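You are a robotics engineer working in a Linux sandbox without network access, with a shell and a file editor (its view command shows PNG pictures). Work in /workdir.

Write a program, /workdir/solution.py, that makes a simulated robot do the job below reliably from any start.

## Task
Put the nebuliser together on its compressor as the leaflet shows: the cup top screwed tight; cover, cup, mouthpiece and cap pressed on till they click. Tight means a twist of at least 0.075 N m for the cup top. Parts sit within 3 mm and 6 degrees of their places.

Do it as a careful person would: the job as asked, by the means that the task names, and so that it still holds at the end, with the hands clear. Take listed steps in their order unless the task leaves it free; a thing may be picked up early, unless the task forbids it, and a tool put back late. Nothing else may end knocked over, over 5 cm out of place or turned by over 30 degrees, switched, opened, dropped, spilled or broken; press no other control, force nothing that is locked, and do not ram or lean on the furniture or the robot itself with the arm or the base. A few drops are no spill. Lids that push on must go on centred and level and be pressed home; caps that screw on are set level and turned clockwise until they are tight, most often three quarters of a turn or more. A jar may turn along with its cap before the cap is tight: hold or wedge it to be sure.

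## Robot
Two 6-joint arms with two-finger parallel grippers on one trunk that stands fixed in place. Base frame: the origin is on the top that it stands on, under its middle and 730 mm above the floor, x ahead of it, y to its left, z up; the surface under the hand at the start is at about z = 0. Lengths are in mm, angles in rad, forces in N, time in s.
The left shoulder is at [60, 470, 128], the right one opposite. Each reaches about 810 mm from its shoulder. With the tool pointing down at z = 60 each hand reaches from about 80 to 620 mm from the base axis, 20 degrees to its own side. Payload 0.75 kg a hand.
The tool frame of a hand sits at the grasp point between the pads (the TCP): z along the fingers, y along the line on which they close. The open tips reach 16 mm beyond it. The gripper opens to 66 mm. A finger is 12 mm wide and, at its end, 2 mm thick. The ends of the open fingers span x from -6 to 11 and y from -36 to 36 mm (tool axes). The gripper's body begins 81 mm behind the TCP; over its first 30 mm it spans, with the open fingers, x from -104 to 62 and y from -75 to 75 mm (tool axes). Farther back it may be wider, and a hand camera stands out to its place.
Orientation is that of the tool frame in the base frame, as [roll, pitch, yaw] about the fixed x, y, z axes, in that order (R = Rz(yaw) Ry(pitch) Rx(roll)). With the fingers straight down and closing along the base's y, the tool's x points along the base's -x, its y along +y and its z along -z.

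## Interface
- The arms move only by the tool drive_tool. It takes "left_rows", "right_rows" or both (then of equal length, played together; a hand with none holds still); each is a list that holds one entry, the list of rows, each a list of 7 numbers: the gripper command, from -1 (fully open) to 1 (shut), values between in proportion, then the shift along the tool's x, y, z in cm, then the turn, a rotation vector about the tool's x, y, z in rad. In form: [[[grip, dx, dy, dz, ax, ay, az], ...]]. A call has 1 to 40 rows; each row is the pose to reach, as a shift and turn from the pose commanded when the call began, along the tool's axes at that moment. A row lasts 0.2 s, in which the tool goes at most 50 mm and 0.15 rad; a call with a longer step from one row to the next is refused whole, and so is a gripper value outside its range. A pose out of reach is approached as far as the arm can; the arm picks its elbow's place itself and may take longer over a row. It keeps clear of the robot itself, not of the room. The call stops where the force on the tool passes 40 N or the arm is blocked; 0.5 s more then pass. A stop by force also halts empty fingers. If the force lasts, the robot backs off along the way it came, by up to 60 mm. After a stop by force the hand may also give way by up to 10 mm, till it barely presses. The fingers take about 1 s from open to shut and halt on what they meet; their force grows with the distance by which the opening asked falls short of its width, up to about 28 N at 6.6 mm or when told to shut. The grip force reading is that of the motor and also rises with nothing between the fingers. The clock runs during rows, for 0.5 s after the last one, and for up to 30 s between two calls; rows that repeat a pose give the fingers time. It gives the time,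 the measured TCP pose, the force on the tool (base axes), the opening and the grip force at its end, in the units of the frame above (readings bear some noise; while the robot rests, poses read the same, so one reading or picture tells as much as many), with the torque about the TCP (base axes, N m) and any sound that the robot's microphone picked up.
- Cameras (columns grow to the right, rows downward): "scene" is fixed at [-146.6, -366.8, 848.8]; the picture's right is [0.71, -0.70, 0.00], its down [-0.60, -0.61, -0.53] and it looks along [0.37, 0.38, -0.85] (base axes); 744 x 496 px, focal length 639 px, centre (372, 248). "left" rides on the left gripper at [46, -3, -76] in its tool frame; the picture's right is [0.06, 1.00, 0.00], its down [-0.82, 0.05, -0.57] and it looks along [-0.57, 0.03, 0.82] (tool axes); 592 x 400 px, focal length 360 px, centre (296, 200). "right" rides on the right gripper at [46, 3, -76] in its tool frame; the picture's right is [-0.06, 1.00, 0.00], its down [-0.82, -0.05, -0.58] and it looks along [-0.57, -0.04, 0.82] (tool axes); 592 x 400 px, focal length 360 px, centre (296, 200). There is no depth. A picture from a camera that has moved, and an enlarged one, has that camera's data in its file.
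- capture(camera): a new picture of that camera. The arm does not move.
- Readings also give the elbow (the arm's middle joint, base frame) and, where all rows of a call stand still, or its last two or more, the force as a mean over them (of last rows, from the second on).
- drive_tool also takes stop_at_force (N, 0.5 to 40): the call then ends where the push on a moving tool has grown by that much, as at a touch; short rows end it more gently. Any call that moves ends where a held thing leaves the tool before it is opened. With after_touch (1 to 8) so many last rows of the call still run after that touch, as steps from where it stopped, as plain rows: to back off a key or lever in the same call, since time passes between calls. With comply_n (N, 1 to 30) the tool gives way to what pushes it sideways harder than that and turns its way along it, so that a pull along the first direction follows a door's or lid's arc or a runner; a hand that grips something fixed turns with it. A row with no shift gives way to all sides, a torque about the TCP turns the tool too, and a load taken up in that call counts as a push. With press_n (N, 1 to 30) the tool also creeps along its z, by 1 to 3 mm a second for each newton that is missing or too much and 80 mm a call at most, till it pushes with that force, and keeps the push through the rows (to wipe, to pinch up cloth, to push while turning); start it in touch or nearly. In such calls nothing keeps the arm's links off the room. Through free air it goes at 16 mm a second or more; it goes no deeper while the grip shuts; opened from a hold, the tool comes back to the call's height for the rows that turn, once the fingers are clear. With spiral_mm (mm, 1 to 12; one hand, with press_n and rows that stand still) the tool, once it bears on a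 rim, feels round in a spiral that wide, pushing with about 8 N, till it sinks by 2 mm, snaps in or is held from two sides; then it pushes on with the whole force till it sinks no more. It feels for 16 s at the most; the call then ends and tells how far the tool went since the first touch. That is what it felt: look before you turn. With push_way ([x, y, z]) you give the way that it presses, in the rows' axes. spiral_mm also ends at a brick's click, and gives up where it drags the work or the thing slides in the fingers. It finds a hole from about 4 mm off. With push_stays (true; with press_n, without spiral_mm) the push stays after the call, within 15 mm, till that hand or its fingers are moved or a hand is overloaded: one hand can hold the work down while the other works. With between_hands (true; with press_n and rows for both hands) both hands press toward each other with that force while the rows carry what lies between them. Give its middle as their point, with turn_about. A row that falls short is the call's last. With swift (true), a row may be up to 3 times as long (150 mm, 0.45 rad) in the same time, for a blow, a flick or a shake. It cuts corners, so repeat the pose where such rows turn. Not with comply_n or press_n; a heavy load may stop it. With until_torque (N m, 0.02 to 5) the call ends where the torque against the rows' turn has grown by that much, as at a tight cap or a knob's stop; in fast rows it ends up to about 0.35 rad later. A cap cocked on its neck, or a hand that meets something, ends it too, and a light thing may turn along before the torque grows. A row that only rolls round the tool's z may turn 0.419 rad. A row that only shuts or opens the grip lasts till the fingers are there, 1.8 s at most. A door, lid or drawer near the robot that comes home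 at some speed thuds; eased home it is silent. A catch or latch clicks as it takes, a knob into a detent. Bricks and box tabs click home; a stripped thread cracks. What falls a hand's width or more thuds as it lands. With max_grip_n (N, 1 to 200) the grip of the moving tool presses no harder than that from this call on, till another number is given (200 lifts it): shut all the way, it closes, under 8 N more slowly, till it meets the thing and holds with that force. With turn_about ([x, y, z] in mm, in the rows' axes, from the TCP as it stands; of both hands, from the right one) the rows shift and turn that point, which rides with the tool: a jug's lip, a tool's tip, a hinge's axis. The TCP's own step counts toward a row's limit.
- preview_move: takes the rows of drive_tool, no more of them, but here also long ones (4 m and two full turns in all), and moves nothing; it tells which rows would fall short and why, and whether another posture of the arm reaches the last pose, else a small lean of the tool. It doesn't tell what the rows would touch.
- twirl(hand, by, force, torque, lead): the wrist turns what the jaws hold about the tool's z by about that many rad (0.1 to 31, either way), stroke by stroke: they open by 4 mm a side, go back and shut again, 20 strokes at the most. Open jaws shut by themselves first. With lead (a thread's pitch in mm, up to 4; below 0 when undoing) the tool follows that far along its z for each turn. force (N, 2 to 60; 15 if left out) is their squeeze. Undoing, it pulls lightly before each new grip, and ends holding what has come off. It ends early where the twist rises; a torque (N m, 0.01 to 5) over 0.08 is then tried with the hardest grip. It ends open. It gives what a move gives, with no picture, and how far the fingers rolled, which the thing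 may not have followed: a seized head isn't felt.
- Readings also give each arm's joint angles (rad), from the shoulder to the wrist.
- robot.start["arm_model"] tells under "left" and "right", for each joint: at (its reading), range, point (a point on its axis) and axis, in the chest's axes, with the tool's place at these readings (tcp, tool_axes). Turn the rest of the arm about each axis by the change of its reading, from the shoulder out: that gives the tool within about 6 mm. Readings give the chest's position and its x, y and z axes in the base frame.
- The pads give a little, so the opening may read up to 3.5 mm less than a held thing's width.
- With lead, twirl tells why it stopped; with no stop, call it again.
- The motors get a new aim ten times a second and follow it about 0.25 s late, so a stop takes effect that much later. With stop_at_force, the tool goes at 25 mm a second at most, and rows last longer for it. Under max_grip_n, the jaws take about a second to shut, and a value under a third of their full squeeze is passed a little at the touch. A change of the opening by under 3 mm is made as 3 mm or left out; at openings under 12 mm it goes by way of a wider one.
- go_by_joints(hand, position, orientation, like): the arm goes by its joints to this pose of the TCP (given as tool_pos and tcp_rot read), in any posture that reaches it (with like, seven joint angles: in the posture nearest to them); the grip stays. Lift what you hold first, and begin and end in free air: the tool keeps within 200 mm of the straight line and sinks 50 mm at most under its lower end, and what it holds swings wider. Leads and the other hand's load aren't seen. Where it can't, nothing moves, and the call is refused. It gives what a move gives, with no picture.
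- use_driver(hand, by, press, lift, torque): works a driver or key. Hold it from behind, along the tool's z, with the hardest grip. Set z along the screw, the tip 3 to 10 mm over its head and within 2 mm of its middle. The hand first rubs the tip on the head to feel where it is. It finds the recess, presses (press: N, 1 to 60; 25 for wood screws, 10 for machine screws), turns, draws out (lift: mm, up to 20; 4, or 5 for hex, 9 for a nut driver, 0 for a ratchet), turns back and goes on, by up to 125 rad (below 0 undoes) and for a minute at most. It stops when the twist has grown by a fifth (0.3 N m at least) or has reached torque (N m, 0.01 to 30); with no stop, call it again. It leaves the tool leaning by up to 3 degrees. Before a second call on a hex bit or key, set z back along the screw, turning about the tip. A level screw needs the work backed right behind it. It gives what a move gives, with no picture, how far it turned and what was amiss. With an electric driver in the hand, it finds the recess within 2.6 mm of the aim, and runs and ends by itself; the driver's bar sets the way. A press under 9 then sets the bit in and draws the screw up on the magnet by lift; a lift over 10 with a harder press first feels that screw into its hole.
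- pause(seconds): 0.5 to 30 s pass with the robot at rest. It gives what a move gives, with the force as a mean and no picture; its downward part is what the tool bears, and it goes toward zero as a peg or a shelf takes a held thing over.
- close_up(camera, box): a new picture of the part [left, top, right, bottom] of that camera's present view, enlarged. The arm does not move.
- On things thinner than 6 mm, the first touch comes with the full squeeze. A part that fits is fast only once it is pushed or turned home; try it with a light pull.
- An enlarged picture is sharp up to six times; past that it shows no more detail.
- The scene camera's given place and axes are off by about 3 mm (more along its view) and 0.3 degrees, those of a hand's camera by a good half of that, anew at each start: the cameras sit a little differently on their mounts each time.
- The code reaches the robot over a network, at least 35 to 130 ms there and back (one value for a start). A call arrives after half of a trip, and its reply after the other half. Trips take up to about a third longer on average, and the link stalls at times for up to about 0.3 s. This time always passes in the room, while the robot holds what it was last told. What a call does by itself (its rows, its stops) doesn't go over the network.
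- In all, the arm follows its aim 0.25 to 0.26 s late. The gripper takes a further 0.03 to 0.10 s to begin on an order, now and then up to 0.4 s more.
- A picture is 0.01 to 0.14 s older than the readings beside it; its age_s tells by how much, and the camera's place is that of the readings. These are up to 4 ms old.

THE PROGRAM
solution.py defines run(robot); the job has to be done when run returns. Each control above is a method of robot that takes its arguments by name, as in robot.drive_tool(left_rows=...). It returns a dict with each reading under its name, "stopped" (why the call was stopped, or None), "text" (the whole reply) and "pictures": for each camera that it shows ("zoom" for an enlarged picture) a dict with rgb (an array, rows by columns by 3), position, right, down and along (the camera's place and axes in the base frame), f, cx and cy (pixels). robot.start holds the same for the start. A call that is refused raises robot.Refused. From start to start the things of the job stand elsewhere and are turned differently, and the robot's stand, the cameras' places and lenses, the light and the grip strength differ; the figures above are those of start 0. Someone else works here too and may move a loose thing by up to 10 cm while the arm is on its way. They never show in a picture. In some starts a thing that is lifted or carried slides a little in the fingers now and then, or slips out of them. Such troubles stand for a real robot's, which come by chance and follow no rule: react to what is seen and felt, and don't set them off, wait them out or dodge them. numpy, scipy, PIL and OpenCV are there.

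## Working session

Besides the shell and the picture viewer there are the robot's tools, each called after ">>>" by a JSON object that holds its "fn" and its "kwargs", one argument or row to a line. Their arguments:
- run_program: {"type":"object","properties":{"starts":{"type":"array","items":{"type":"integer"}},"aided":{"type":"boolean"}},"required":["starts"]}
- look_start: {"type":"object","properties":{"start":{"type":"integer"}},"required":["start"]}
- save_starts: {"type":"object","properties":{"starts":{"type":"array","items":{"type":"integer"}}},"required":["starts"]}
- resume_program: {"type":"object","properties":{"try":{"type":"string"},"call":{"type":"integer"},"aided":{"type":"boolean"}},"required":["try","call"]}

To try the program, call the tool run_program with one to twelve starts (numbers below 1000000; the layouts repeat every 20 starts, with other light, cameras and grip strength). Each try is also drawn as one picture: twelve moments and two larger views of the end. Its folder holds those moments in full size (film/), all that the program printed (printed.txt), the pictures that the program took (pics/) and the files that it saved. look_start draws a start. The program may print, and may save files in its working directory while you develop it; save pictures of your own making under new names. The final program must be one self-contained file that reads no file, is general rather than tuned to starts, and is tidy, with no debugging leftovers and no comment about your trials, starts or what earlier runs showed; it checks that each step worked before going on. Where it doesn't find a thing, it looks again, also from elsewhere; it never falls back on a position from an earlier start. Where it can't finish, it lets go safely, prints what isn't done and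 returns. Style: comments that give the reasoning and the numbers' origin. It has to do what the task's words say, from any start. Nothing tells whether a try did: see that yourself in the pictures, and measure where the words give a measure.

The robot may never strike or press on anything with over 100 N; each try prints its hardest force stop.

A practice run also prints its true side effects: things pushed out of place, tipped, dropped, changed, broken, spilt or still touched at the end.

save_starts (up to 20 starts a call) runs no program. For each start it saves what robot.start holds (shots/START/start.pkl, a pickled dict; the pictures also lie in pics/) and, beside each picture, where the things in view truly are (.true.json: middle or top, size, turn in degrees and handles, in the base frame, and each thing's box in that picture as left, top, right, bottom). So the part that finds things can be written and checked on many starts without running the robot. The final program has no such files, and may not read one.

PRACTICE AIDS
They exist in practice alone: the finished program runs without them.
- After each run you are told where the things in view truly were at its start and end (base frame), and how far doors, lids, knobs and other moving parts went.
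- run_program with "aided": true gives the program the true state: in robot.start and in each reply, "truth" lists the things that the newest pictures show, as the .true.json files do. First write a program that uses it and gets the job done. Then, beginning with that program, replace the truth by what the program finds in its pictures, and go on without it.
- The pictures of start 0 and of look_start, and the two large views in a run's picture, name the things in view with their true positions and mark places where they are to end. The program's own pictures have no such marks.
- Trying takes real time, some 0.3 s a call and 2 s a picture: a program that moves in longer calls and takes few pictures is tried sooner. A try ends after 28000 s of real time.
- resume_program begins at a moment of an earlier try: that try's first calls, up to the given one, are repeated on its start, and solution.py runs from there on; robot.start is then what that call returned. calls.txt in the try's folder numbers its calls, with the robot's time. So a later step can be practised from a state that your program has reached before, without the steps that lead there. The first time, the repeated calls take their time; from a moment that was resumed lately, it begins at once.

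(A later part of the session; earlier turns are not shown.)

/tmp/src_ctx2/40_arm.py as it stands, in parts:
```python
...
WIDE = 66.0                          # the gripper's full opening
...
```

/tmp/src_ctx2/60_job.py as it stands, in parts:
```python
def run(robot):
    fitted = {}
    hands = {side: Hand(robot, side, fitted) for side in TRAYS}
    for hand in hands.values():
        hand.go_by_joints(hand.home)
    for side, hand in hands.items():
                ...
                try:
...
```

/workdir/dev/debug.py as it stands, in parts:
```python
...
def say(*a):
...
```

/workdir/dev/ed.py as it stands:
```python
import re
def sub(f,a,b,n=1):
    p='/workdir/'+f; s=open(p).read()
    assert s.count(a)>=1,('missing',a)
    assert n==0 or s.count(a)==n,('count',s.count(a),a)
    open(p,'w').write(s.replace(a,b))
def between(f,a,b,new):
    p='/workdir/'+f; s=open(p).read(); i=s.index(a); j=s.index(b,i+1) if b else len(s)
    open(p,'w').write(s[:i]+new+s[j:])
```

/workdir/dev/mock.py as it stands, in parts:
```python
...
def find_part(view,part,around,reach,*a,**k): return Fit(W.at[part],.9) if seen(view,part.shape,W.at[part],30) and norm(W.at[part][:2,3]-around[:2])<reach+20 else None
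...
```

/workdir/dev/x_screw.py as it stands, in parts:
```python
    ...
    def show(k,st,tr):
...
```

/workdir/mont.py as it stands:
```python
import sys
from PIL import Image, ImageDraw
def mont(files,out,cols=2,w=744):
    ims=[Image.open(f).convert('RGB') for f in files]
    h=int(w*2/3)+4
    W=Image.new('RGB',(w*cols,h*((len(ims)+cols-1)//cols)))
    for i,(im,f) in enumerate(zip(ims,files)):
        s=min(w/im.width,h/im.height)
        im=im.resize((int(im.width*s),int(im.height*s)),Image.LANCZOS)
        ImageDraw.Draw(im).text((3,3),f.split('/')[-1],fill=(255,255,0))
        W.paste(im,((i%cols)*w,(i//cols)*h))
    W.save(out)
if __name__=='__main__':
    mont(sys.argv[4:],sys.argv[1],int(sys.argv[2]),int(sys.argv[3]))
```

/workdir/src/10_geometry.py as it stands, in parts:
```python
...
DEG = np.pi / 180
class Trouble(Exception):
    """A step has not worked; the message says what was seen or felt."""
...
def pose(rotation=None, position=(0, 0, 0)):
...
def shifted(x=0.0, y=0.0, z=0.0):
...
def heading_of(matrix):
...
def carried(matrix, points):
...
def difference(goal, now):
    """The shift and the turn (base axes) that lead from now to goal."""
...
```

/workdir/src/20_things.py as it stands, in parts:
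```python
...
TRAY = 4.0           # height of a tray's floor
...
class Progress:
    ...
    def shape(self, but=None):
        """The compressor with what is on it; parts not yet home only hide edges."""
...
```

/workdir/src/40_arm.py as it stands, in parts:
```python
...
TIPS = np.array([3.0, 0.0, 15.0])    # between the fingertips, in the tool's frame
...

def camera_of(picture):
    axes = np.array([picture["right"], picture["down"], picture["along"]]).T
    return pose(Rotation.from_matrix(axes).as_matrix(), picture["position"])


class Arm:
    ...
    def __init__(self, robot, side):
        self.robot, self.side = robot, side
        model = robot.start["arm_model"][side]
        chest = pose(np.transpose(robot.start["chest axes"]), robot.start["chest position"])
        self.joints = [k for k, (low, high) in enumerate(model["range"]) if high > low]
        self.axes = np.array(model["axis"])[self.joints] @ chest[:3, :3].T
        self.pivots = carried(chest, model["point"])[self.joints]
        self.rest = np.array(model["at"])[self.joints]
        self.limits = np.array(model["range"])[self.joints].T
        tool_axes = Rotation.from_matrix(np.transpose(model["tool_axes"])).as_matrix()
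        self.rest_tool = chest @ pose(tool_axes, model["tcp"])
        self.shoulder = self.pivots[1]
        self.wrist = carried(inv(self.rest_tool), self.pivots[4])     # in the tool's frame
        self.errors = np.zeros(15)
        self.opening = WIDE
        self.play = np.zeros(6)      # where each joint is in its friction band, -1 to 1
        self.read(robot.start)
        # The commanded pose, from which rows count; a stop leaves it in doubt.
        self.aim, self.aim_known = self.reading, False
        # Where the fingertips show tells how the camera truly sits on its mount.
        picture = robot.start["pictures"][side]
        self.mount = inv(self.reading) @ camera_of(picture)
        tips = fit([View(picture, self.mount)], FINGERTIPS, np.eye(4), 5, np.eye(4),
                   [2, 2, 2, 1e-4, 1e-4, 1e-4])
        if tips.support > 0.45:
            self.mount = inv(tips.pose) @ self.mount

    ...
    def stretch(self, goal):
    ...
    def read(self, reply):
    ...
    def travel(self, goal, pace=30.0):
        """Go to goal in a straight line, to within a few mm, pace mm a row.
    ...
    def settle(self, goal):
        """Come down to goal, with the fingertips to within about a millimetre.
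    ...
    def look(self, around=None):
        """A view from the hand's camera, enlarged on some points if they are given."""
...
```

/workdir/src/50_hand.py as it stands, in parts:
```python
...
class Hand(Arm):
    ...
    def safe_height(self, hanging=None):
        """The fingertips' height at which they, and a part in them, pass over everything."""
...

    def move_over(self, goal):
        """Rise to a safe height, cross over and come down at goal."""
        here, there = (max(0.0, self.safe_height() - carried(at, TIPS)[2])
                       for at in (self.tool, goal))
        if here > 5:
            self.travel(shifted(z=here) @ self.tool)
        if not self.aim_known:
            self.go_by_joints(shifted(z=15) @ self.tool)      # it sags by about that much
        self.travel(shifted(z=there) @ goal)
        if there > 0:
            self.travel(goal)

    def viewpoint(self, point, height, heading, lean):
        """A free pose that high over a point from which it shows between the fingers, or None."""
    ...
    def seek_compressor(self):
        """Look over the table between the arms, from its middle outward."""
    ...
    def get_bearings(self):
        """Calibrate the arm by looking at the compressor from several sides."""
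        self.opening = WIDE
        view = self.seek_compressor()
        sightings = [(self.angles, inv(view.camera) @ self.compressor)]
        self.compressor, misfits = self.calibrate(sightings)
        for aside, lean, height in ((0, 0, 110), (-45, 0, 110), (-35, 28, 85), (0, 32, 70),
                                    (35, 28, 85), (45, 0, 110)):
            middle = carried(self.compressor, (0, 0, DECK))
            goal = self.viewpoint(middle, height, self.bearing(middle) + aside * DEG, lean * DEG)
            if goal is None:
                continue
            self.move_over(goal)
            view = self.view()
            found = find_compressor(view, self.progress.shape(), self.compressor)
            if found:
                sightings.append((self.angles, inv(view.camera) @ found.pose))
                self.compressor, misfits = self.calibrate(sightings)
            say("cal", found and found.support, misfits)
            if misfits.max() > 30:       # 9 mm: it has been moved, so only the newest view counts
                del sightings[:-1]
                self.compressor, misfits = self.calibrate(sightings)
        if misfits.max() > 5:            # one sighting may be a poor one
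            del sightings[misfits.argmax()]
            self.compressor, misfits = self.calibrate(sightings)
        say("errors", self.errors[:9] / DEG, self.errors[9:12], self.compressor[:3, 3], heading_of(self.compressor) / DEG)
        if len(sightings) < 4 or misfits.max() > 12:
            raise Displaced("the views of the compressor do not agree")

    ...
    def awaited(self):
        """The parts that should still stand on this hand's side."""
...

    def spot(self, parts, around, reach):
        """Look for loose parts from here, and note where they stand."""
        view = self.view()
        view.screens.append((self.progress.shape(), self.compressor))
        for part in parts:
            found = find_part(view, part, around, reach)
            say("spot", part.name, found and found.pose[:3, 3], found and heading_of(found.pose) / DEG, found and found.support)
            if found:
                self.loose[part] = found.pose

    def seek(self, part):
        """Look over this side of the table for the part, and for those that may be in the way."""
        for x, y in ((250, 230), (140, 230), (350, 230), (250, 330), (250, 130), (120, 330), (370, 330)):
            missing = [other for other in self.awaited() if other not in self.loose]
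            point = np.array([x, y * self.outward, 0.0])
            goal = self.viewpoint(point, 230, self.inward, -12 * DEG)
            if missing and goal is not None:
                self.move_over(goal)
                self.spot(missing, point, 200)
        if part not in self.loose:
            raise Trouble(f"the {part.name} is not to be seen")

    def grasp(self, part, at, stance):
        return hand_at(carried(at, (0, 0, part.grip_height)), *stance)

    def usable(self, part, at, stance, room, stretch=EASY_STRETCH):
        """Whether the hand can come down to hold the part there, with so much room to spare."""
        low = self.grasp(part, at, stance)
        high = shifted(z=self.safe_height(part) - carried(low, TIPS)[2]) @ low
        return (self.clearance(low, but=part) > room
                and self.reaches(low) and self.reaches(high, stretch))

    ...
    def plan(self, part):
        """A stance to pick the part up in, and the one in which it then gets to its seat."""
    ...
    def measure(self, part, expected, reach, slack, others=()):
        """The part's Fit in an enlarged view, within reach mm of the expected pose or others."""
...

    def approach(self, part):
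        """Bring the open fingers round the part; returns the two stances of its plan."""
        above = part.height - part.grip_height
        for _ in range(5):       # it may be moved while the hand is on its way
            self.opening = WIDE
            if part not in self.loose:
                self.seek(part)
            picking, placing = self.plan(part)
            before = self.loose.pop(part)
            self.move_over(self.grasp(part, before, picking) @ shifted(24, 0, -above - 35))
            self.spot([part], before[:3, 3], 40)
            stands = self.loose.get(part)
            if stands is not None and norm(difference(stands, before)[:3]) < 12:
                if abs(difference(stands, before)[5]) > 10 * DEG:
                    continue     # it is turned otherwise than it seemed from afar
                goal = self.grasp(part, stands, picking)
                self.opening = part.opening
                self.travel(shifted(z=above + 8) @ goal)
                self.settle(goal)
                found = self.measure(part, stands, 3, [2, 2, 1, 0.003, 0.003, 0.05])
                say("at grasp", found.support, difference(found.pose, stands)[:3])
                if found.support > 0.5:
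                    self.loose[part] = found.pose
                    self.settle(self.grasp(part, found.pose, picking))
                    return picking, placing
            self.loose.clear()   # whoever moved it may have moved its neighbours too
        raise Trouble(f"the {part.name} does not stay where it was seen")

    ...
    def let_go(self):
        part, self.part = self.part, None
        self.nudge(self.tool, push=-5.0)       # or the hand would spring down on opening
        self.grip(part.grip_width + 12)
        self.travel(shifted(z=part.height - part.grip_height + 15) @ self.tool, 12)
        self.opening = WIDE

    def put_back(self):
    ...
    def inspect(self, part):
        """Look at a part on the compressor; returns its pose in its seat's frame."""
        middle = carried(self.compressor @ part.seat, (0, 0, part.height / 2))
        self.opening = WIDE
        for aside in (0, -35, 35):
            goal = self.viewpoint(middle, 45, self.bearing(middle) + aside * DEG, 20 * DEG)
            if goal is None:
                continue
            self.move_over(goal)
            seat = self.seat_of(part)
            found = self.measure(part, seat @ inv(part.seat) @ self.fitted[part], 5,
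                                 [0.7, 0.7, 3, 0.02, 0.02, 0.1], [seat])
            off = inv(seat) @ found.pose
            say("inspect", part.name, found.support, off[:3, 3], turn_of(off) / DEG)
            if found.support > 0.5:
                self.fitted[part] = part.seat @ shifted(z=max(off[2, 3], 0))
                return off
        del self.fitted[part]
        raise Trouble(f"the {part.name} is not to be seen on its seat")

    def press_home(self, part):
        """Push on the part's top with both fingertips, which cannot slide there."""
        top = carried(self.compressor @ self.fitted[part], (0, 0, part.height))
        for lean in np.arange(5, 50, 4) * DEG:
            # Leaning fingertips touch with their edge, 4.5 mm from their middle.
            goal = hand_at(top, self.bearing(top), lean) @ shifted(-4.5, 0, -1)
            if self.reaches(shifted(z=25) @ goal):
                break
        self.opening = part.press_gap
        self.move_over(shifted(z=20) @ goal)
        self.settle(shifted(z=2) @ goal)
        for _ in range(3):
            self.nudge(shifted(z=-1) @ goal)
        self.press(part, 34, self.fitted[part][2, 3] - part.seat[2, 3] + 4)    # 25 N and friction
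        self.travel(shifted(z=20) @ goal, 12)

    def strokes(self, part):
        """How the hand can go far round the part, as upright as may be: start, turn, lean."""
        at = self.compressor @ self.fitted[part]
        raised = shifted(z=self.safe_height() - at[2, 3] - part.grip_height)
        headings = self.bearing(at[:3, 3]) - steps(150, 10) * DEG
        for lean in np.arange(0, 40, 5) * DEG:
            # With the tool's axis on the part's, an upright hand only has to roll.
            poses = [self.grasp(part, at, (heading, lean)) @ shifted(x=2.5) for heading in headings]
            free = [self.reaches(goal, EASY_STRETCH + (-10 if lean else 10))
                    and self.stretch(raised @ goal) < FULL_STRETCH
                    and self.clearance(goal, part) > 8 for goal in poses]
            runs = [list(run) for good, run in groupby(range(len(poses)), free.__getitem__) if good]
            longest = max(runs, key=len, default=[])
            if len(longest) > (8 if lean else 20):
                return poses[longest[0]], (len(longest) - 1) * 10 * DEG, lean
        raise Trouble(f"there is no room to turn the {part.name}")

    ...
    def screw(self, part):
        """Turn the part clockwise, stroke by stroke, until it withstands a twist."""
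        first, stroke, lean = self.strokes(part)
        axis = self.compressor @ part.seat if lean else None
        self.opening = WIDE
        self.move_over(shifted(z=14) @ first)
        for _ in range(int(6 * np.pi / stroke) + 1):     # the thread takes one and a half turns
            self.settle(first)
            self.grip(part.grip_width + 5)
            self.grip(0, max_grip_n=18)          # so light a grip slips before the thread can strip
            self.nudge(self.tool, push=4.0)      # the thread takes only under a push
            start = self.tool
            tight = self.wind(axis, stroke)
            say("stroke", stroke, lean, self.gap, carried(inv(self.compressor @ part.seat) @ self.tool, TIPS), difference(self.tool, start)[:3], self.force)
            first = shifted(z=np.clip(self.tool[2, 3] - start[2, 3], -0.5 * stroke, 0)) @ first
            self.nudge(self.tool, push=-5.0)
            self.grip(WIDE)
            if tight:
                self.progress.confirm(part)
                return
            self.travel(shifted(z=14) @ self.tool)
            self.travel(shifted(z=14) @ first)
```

View /workdir/pics/m.png

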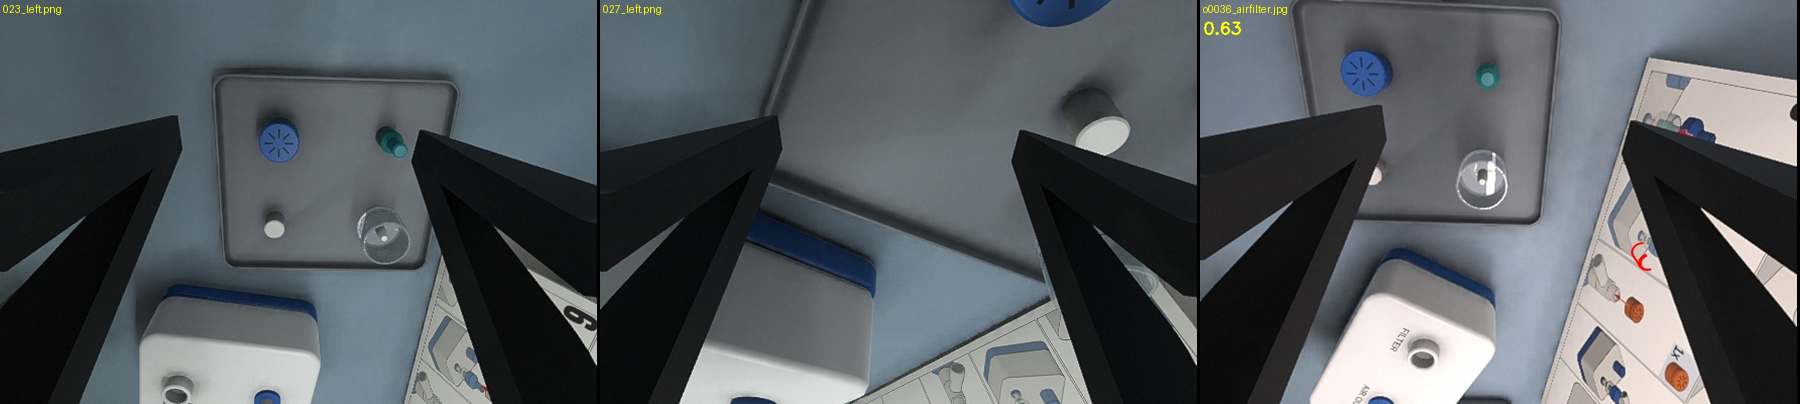

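```bash
cd /workdir && cat > /tmp/e.py <<'EOF'
exec(open('/workdir/dev/ed.py').read())
H='src/50_hand.py'
between(H,'    def move_over(self','        if not self.aim_known:','''    def move_over(self, goal, opening=WIDE):
        """Rise to a safe height, cross over and come down at goal, with empty fingers so far open."""
        height = self.safe_height()
        if carried(self.tool, TIPS)[2] < height - 5:
            self.travel(raised(self.tool, height))
        if not self.part:
            self.opening = opening
''')
sub(H,'''        self.travel(shifted(z=there) @ goal)
        if there > 0:
''','''        self.travel(raised(goal, height))
        if carried(goal, TIPS)[2] < height:
''')
sub('src/40_arm.py','''def camera_of(picture):''','''def raised(tool, height):
    """The tool's pose, lifted if need be till the fingertips are at that height."""
    return shifted(z=max(0.0, height - carried(tool, TIPS)[2])) @ tool


def camera_of(picture):''')
sub(H,'''        high = shifted(z=self.safe_height(part) - carried(low, TIPS)[2]) @ low
''','''        high = raised(low, self.safe_height(part))
''')
sub(H,'''        raised = shifted(z=self.safe_height() - at[2, 3] - part.grip_height)
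''','')
sub(H,'self.stretch(raised @ goal)','self.stretch(raised(goal, self.safe_height()))')
sub(H,'''        self.opening = WIDE
        view = self.seek_compressor()''','''        view = self.seek_compressor()''')
sub(H,'''part.grip_height + 15) @ self.tool, 12)
        self.opening = WIDE
''','''part.grip_height + 15) @ self.tool, 12)
''')
sub(H,'''                self.opening = part.opening
                self.move_over(shifted(z=part.height - part.grip_height + 10) @ goal)
''','''                self.move_over(shifted(z=part.height - part.grip_height + 10) @ goal, part.opening)
''')
sub(H,'''        self.opening = WIDE
        for aside in (0, -35, 35):''','''        for aside in (0, -35, 35):''')
sub(H,'''        self.opening = part.press_gap
        self.move_over(shifted(z=20) @ goal)
''','''        self.move_over(shifted(z=20) @ goal, part.press_gap)
''')
sub(H,'''        self.opening = WIDE
        self.move_over(shifted(z=14) @ first)''','''        self.move_over(shifted(z=14) @ first)''')
between(H,'    def spot(self','    def grasp(self','''    def spot(self, parts, around, reach):
        """Look for loose parts from here; returns the poses of those that show."""
        view = self.view()
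        view.screens.append((self.progress.shape(), self.compressor))
        fits = {part: find_part(view, part, around, reach) for part in parts}
        say("spot", *[x for part, found in fits.items() for x in ((part.name, found.pose[:3, 3], heading_of(found.pose) / DEG, found.support) if found else (part.name, None))])
        return {part: found.pose for part, found in fits.items() if found}

    def seek(self, part):
        """Look over this side of the table for the part, and for those that may be in the way.

        A find counts once two views agree on its place, which they do not for
        a drawing on the leaflet.
        """
        views = []
        for x, y in ((250, 230), (190, 190), (320, 270), (140, 270), (350, 170),
                     (250, 330), (250, 130), (100, 170), (370, 350), (120, 350)):
            missing = [other for other in self.awaited() if other not in self.loose]
            point = np.array([x, y * self.outward, 0.0])
            goal = self.viewpoint(point, 230, self.inward, -12 * DEG)
            if missing and goal is not None:
                self.move_over(goal)
                seen = self.spot(missing, point, 200)
                for earlier, (other, at) in product(views, seen.items()):
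                    if other in earlier and norm(difference(at, earlier[other])[:2]) < 4:
                        self.loose[other] = at
                views.append(seen)
        if part not in self.loose:
            raise Trouble(f"the {part.name} is not to be seen")

''')
between(H,'    def approach(self','                found = self.measure(part, stands, 3','''    def approach(self, part):
        """Bring the open fingers round the part; returns the two stances of its plan."""
        above = part.height - part.grip_height
        clear = TRAY + max(other.height for other in self.awaited()) + 10     # of all loose parts
        for _ in range(5):       # it may be moved while the hand is on its way
            if part not in self.loose:
                self.seek(part)
            picking, placing = self.plan(part)
            before = self.loose[part]
            # Stand back along the camera's line of sight for a closer look.
            hovering = self.grasp(part, before, picking) @ shifted(24, 0, -above - 35)
            self.move_over(raised(hovering, clear))
            stands = self.spot([part], before[:3, 3], 40).get(part)
            if stands is not None and norm(difference(stands, before)[:3]) < 6:
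                self.loose[part] = stands
                if abs(difference(stands, before)[5]) > 10 * DEG:
                    continue     # it is turned otherwise than it seemed from afar
                goal = self.grasp(part, stands, picking)
                self.opening = part.opening
                self.travel(raised(goal, clear))
                self.settle(goal)
''')
EOF
python3 /tmp/e.py; grep -n "opening = " src/*.py; ls dev; python3 mont.py pics/m.png 3 600 $(ls runs/031_start103/o04*_mouthpiece.jpg | sed -n '1p;4p;$p'); ls runs/031_start103/o0[34]*_mouthpiece.jpg | cut -c19-23 | tr '\n' ' '; grep "plan mouth\| hold " runs/031_start103/say.txt | tail -3;  for f in /tmp/f1 /tmp/f2; do grep -c layout $f; uniq $f | grep -v "no longer\|do not agree" | tr '\n' ' ' | sed 's/layout/\n/g; s/  */ /g' | grep "With\|Error\|LIMIT" | cut -c1-230; done
```

```text
src/40_arm.py:50:        self.opening = WIDE
src/40_arm.py:168:        self.opening = float(np.clip(opening, 0, WIDE))
src/50_hand.py:74:            self.opening = opening
src/50_hand.py:268:                self.opening = part.opening
_res.py
audit.py
cal004.pkl
cal1.py
cal2.py
clicks.py
debug.py
dims.py
dims1.py
dims2.py
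ed.py
fr1.py
fr2.py
fr3.py
fr4.py
fr5.py
lag.py
lagfit.py
lagplot.py
layouts.py
mkresume.py
mock.py
mock_extra.py
off.py
prof.py
s.sh
scr.py
spin.py
spout.py
spout2.py
t_comp.py
tips.py
tr.py
trav.py
trk.py
trk2.py
vis0.py
x_base.py
x_kin.py
x_push.py
x_screw.py
yaw.py
o0398 o0403 o0412 o0426 o0428 o0430 o0432 o0434 o0436 o0438 o0440 o0452 [395] plan mouthpiece 108.07 79.51 12.0
[412] hold 0.8 [ 0.31 -0.29  0.43  0.15 -0.02 -1.45] grip point [ 3.59 -0.24 14.05] 20.5
[469] hold 0.98 [ 0.25 -0.09 -0.01  0.17 -0.06  0.  ] grip point [ 2.15 -0.21 14.88] 26.7
0
0
```

View /workdir/pics/m.png

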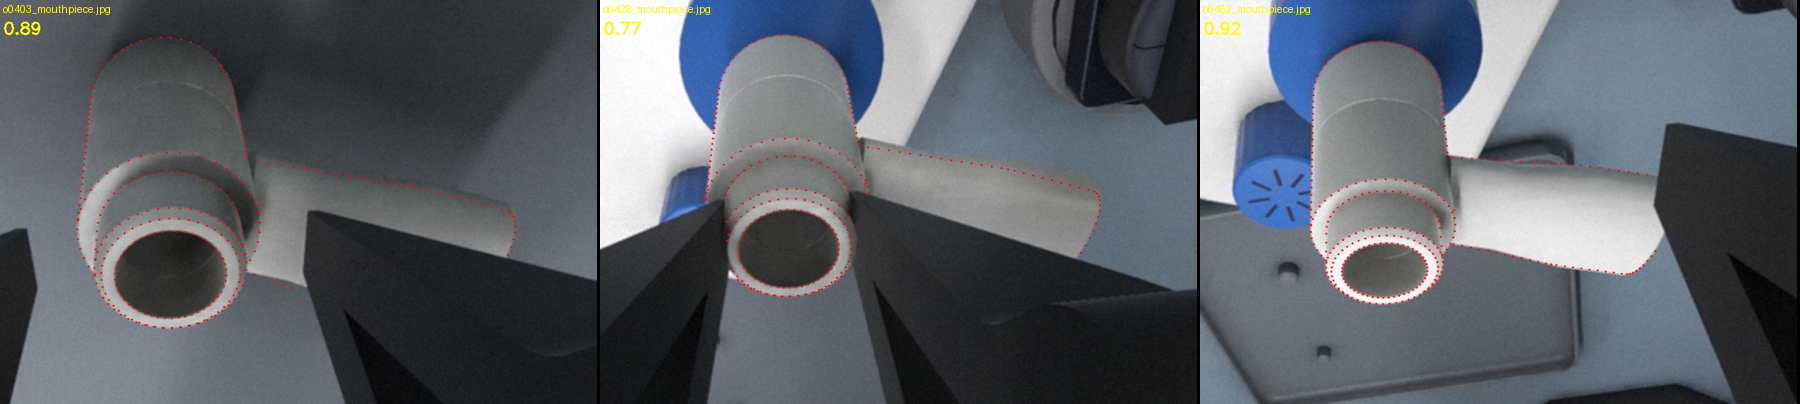

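```bash
cd /workdir && ls src dev && wc -l src/*.py && cat src/60_job.py
```

```text
dev:
_res.py
audit.py
cal004.pkl
cal1.py
cal2.py
clicks.py
debug.py
dims.py
dims1.py
dims2.py
ed.py
fr1.py
fr2.py
fr3.py
fr4.py
fr5.py
lag.py
lagfit.py
lagplot.py
layouts.py
mkresume.py
mock.py
mock_extra.py
off.py
prof.py
s.sh
scr.py
spin.py
spout.py
spout2.py
t_comp.py
tips.py
tr.py
trav.py
trk.py
trk2.py
vis0.py
x_base.py
x_kin.py
x_push.py
x_screw.py
yaw.py

src:
10_geometry.py
20_things.py
30_vision.py
40_arm.py
50_hand.py
60_job.py
  167 src/10_geometry.py
  135 src/20_things.py
  261 src/30_vision.py
  313 src/40_arm.py
  547 src/50_hand.py
  116 src/60_job.py
 1539 total


# ------------------------------------------------------------------- the job

def askew(part, off):
    """The angle by which a part at that pose in its seat's frame is off."""
    return tilt_of(off) if part.round else norm(turn_of(off))


class Job:
    """The leaflet's steps, shared out between the two hands."""

    ATTEMPTS = 7

    def __init__(self, robot):
        self.troubles = (Trouble, robot.Refused)
        self.progress = Progress()
        self.hands = [Hand(robot, side, self.progress) for side in TRAYS]
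        self.busy = None
        self.presses = Counter()

    def use(self, hand):
        """Give the middle of the table to one hand; the other one waits at home."""
        if self.busy not in (None, hand):
            self.busy.move_over(self.busy.home)
        self.busy = hand
        if hand and hand.compressor is None:
            hand.get_bearings()
        return hand

    def forget_compressor(self):
        for hand in self.hands:
            hand.compressor = None

    def bring(self, part):
        hand = self.use(next(hand for hand in self.hands if part in TRAYS[hand.side]))
        self.progress.doubt(part)
        hand.pick(part)
        hand.place()

    def finisher(self, part):
        """The hand to check and fasten a part: an outstretched arm sees and presses badly."""
        seat = (self.use(self.busy).compressor @ part.seat)[:2, 3]
        if norm(seat - self.busy.shoulder[:2]) < 525:
            return self.busy
        return self.use(min(self.hands, key=lambda hand: norm(seat - hand.shoulder[:2])))

    def put_on(self, part):
        """Do one step of the leaflet, or what is left of it, and check the result."""
        if part not in self.progress.fitted:
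            self.bring(part)
        hand = self.finisher(part)
        off = hand.inspect(part)
        # A part that is pressed or turned while cocked only wedges.
        if askew(part, off) > 4 * DEG and (part.fit == "loose" or part not in self.progress.fast) \
                or part.fit == "loose" and off[2, 3] > 2:
            hand.straighten(part, off)
            off = hand.inspect(part)
        if part not in self.progress.fast:
            if part.fit == "screw":
                hand.screw(part)
                self.forget_compressor()       # the last twist shifts it by a mm or two
            else:
                hand.press_home(part)
                # A click can go unheard: what is down and yields to no full push is home.
                self.presses[part] += off[2, 3] < 1.5
                if self.presses[part] >= 4:
                    self.progress.fast.add(part)
            if part not in self.progress.fast:
                raise Trouble("it is on its seat, but not fast")
            off = self.use(hand).inspect(part)
        if norm(off[:3, 3]) > 3 or askew(part, off) > 6 * DEG:
            if part.fit == "screw":
                self.progress.doubt(part)
            raise Trouble(f"it sits {norm(off[:3, 3]):.1f} mm and "
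                          f"{askew(part, off) / DEG:.0f} degrees off its place")
        self.progress.confirm(part)

    def free_hand(self):
        """Put back what the working hand still holds, and open it."""
        hand = self.busy
        part = hand.part
        if part and part not in self.progress.fitted and hand.gap > part.grip_width - 8:
            hand.put_back()
        hand.part = None
        hand.grip(hand.gap + 14)

    def step(self, part):
        """Try a step until it has worked; False if it does not."""
        for _ in range(self.ATTEMPTS):
            try:
                self.put_on(part)
                say("DONE", part.name)
                return True
            except self.troubles as trouble:
                print(f"With the {part.name}: {trouble}")
                with suppress(*self.troubles):
                    self.free_hand()
                if isinstance(trouble, Displaced):
                    self.forget_compressor()
        return False

    def run(self):
        for hand in self.hands:
            hand.go_by_joints(hand.home)
        left_over = list(dropwhile(self.step, LEAFLET_ORDER))
        with suppress(*self.troubles):
            self.use(None)
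        if left_over:
            print("Not done:", ", ".join(part.name for part in left_over))
        else:
            print("The nebuliser is put together.")


def run(robot):
    Job(robot).run()
```

```bash
cd /workdir && ls -la /tmp/f1 /tmp/f2; ps aux | grep mock | head; cat build.sh; cat dev/mock.py
```

```text
-rw-r--r-- 1 agent agent 0 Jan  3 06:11 /tmp/f1
-rw-r--r-- 1 agent agent 0 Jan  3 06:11 /tmp/f2
agent     8940  0.0  0.0   4320  2652 ?        S    06:32   0:00 grep mock
#!/bin/bash
cd /workdir
if [ $# -gt 0 ]; then cat src/[0-9]*.py "$@" > solution.py; else cat src/[0-9]*.py | grep -v '^ *say(' > solution.py; fi
python3 -c "import solution"
"""Kinematic mock with perfect vision: smoke test of the code paths. usage: mock.py layouts [option ...]"""
exec(open('/workdir/dev/off.py').read())
import json,traceback
OPT=sys.argv[2:]; W=None
def say(*a):
    if 'v' in OPT and not a[0].startswith(' ') or a[0] in OPT: print('  ',W.n,*[np.round(x,1) if isinstance(x,(np.ndarray,float)) else x for x in a])
class Refused(Exception): pass
class Mock:
    Refused=Refused
    def __init__(s,k):
        global W; W=s; s.n=0
        s.rng=np.random.default_rng(k); T={}
        for f in glob.glob(f'/workdir/shots/{k%20}/**/*.true.json',recursive=True):
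            J=json.load(open(f))
            for t in (J if isinstance(J,list) else J.get('things',J)): T[t['name'].replace('nebuliser ','')]=t
        s.start=pickle.load(open(f'/workdir/shots/{k%20}/start.pkl','rb'))
        T.setdefault('valve cap',dict(centre=[245,-232],yaw=0))
        P=lambda n,z:shifted(*T[n]['centre'][:2],z)@turned(z=T[n]['yaw']*DEG)
        s.comp=P('compressor',0)@turned(z=(k>=20)*s.rng.uniform(-3,3))
        s.at={p:P(p.name,4) for p in LEAFLET_ORDER}; s.at[MOUTHPIECE]=s.at[MOUTHPIECE]@shifted(y=22)
        s.A={d:Arm(s,d) for d in TRAYS}; s.done=set(); s.on=set(); s.turn=0; s.slips=[p for p in LEAFLET_ORDER if 'slip' in OPT]
        for a in s.A.values(): a.cmd=a.reading; a.q=a.angles.copy(); a.c=a.q.copy(); a.held=a.hit=None; a.f=0; a.out=a.reading
    def reply(s,text='',stopped=None,**k):
        s.n+=1; r=dict(text=text,stopped=stopped,**k)
        if s.n>3000: raise RuntimeError('endless')
        for d,a in s.A.items():
            q=np.zeros(7); q[a.joints]=a.q
            r.update({d+'_tool_pos':a.out[:3,3],d+'_tcp_rot':Rotation.from_matrix(a.out[:3,:3]).as_euler('xyz'),d+'_joint angles':q,d+'_finger_gap':a.gap,d+'_force':[0,0,a.f],d+'_wrist_torque':[0,0,.25 if a.held is CUP_TOP and CUP_TOP in s.done else .04]})
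        return r
    def go_by_joints(s,hand,position,orientation,like):
        a=s.A[hand]; a.out=a.cmd=pose(Rotation.from_euler('xyz',orientation).as_matrix(),position); a.c=a.q=a.unchain(a.cmd,np.array(like)[a.joints]); return s.reply()
    def capture(s,camera): return s.reply(pictures={camera:s.start['pictures'][camera]})
    def close_up(s,camera,box):
        assert 0<=box[0]<box[2]<=592 and 0<=box[1]<box[3]<=400,box
        return s.reply(pictures={'zoom':s.start['pictures'][camera]})
    def drive_tool(s,left_rows=None,right_rows=None,until_torque=None,max_grip_n=None):
        a=s.A['left' if left_rows else 'right']; rows=(left_rows or right_rows)[0]; c0=a.cmd; text=''
        assert 1<=len(rows)<=40
        for r in rows:
            c=c0@shifted(*np.array(r[1:4])*10)@turned(*r[4:]); d=difference(c,a.cmd)
            assert norm(d[:3])<50 and norm(d[3:])<.15 and abs(r[0])<=1,('row',d)
            a.cmd=c; a.c=a.unchain(c,a.c); sag,band=a.sag_and_band(a.q); a.q=np.clip(a.q,a.c-sag-band,a.c-sag+band)
            if (a.c<a.limits[0]).any() or (a.c>a.limits[1]).any() or a.c[4]<.15: print('   LIMIT',s.n,a.side,a.c)
            t=a.chain(a.q)[0]; tips=carried(t,TIPS); want=33*(1-r[0]); deep=0; hit=None
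            if a.held and want>a.width: 
                p=a.held; a.held=None
                if hasattr(s,'settle'): s.settle(p)
            if not a.held and want<1:
                for p,at in s.at.items():
                    l=carried(inv(at),tips)
                    if norm(l[:2])<16 and -2<l[2]<p.height: 
                        a.held,a.rel=p,inv(t)@at; a.width=p.grip_width if tilt_of(at)<.3 else 2*norm(p.shape.bits[abs(p.shape.bits[:,0,2]-l[2])<4,0,:2],axis=1).clip(0,p.radius).max()
            a.gap=a.width-1.5 if a.held else want
            for p in LEAFLET_ORDER:
                seat=s.comp@p.seat; o=(inv(seat)@(t@a.rel if a.held is p else s.at[p]))[:3,3]
                if norm(o[:2])<4 or a.hit is p:
                    e=-o[2] if a.held is p else seat[2,3]+p.height-tips[2] if abs(a.gap-p.press_gap)<.1 and (norm(tips[:2]-seat[:2,3])<9 or a.hit is p) else 0
                    if e>deep: deep,hit=e,p
            if a.held and not hit: deep=max(0,4-carried(t@a.rel,a.held.shape.bits[:,0])[:,2].min())
            J=a.chain(a.q)[1][2]; a.f=deep/(J*J/STIFFNESS).sum(); a.out=a.chain(a.q+a.f*J/STIFFNESS)[0]
            if a.held and a.held not in s.on: s.at[a.held]=a.out@a.rel
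            if hit: s.on.add(hit); s.at[hit]=s.comp@hit.seat
            a.hit=hit
            if hit and hit.fit=='click' and hit not in s.done and a.f>(12 if hit in(COVER,CAP) else 22): s.done.add(hit); text='heard: snap'
            if a.held is CUP_TOP and (until_torque or CUP_TOP in s.done):
                s.turn-=d[5]
                if s.turn>9.4:
                    s.done.add(CUP_TOP)
                    if until_torque: a.cmd=a.out; a.stuck=a.out; return s.reply(stopped='torque')
                    a.out=getattr(a,'stuck',a.out)
            if a.held in s.slips and tips[2]>100:
                s.slips.remove(a.held); s.drop(a.held); a.held=None; a.gap=0; a.cmd=a.out; return s.reply(stopped='the held thing left the tool')
        return s.reply(text)
    def drop(s,p): s.at[p]=shifted(*s.at[p][:2,3]+s.rng.normal(0,10,2),4)@turned(z=heading_of(s.at[p]))
def _vinit(s,picture,camera,screens=()): s.camera,s.screens,s.f,s.centre,s.size=camera,list(screens),picture['f'],np.array([296,200.]),np.array([592,400])
View.__init__=_vinit; View.directions=lambda s,b:None
def scan(view,field,shape,guess,poses): return np.zeros(len(poses))
def seen(view,shape,at,least=25): return len(view.edges(shape,at)[0])>least
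def fit(views,shape,guess,reach,expected,slack):
    if shape is FINGERTIPS: return Fit(guess,.9)
    p=next((p for p in LEAFLET_ORDER if p.shape is shape),None); at=W.at[p] if p else W.comp
    if p and p.round: at=at@turned(z=heading_of(inv(at)@guess))
    ok=seen(views[0],shape,at) and norm(difference(at,guess)[:3])<12
    return Fit(at,.9) if ok else Fit(guess,.1)
def find_compressor(view,shape,expected=None): return Fit(W.comp,.9) if expected is not None or view.shows(carried(W.comp,[(-45,0,80),(40,0,80)])).all() else None
def find_part(view,part,around,reach,*a,**k): return Fit(W.at[part],.9) if seen(view,part.shape,W.at[part],30) and norm(W.at[part][:2,3]-around[:2])<reach+20 else None
if 'extra' in OPT: exec(open('/workdir/dev/mock_extra.py').read())
for k in eval(sys.argv[1]):
    t=time.time(); print('layout',k)
    try: run(Mock(k))
    except Exception: traceback.print_exc(file=sys.stdout)
    print('   calls',W.n,'%.0fs'%(time.time()-t))
```

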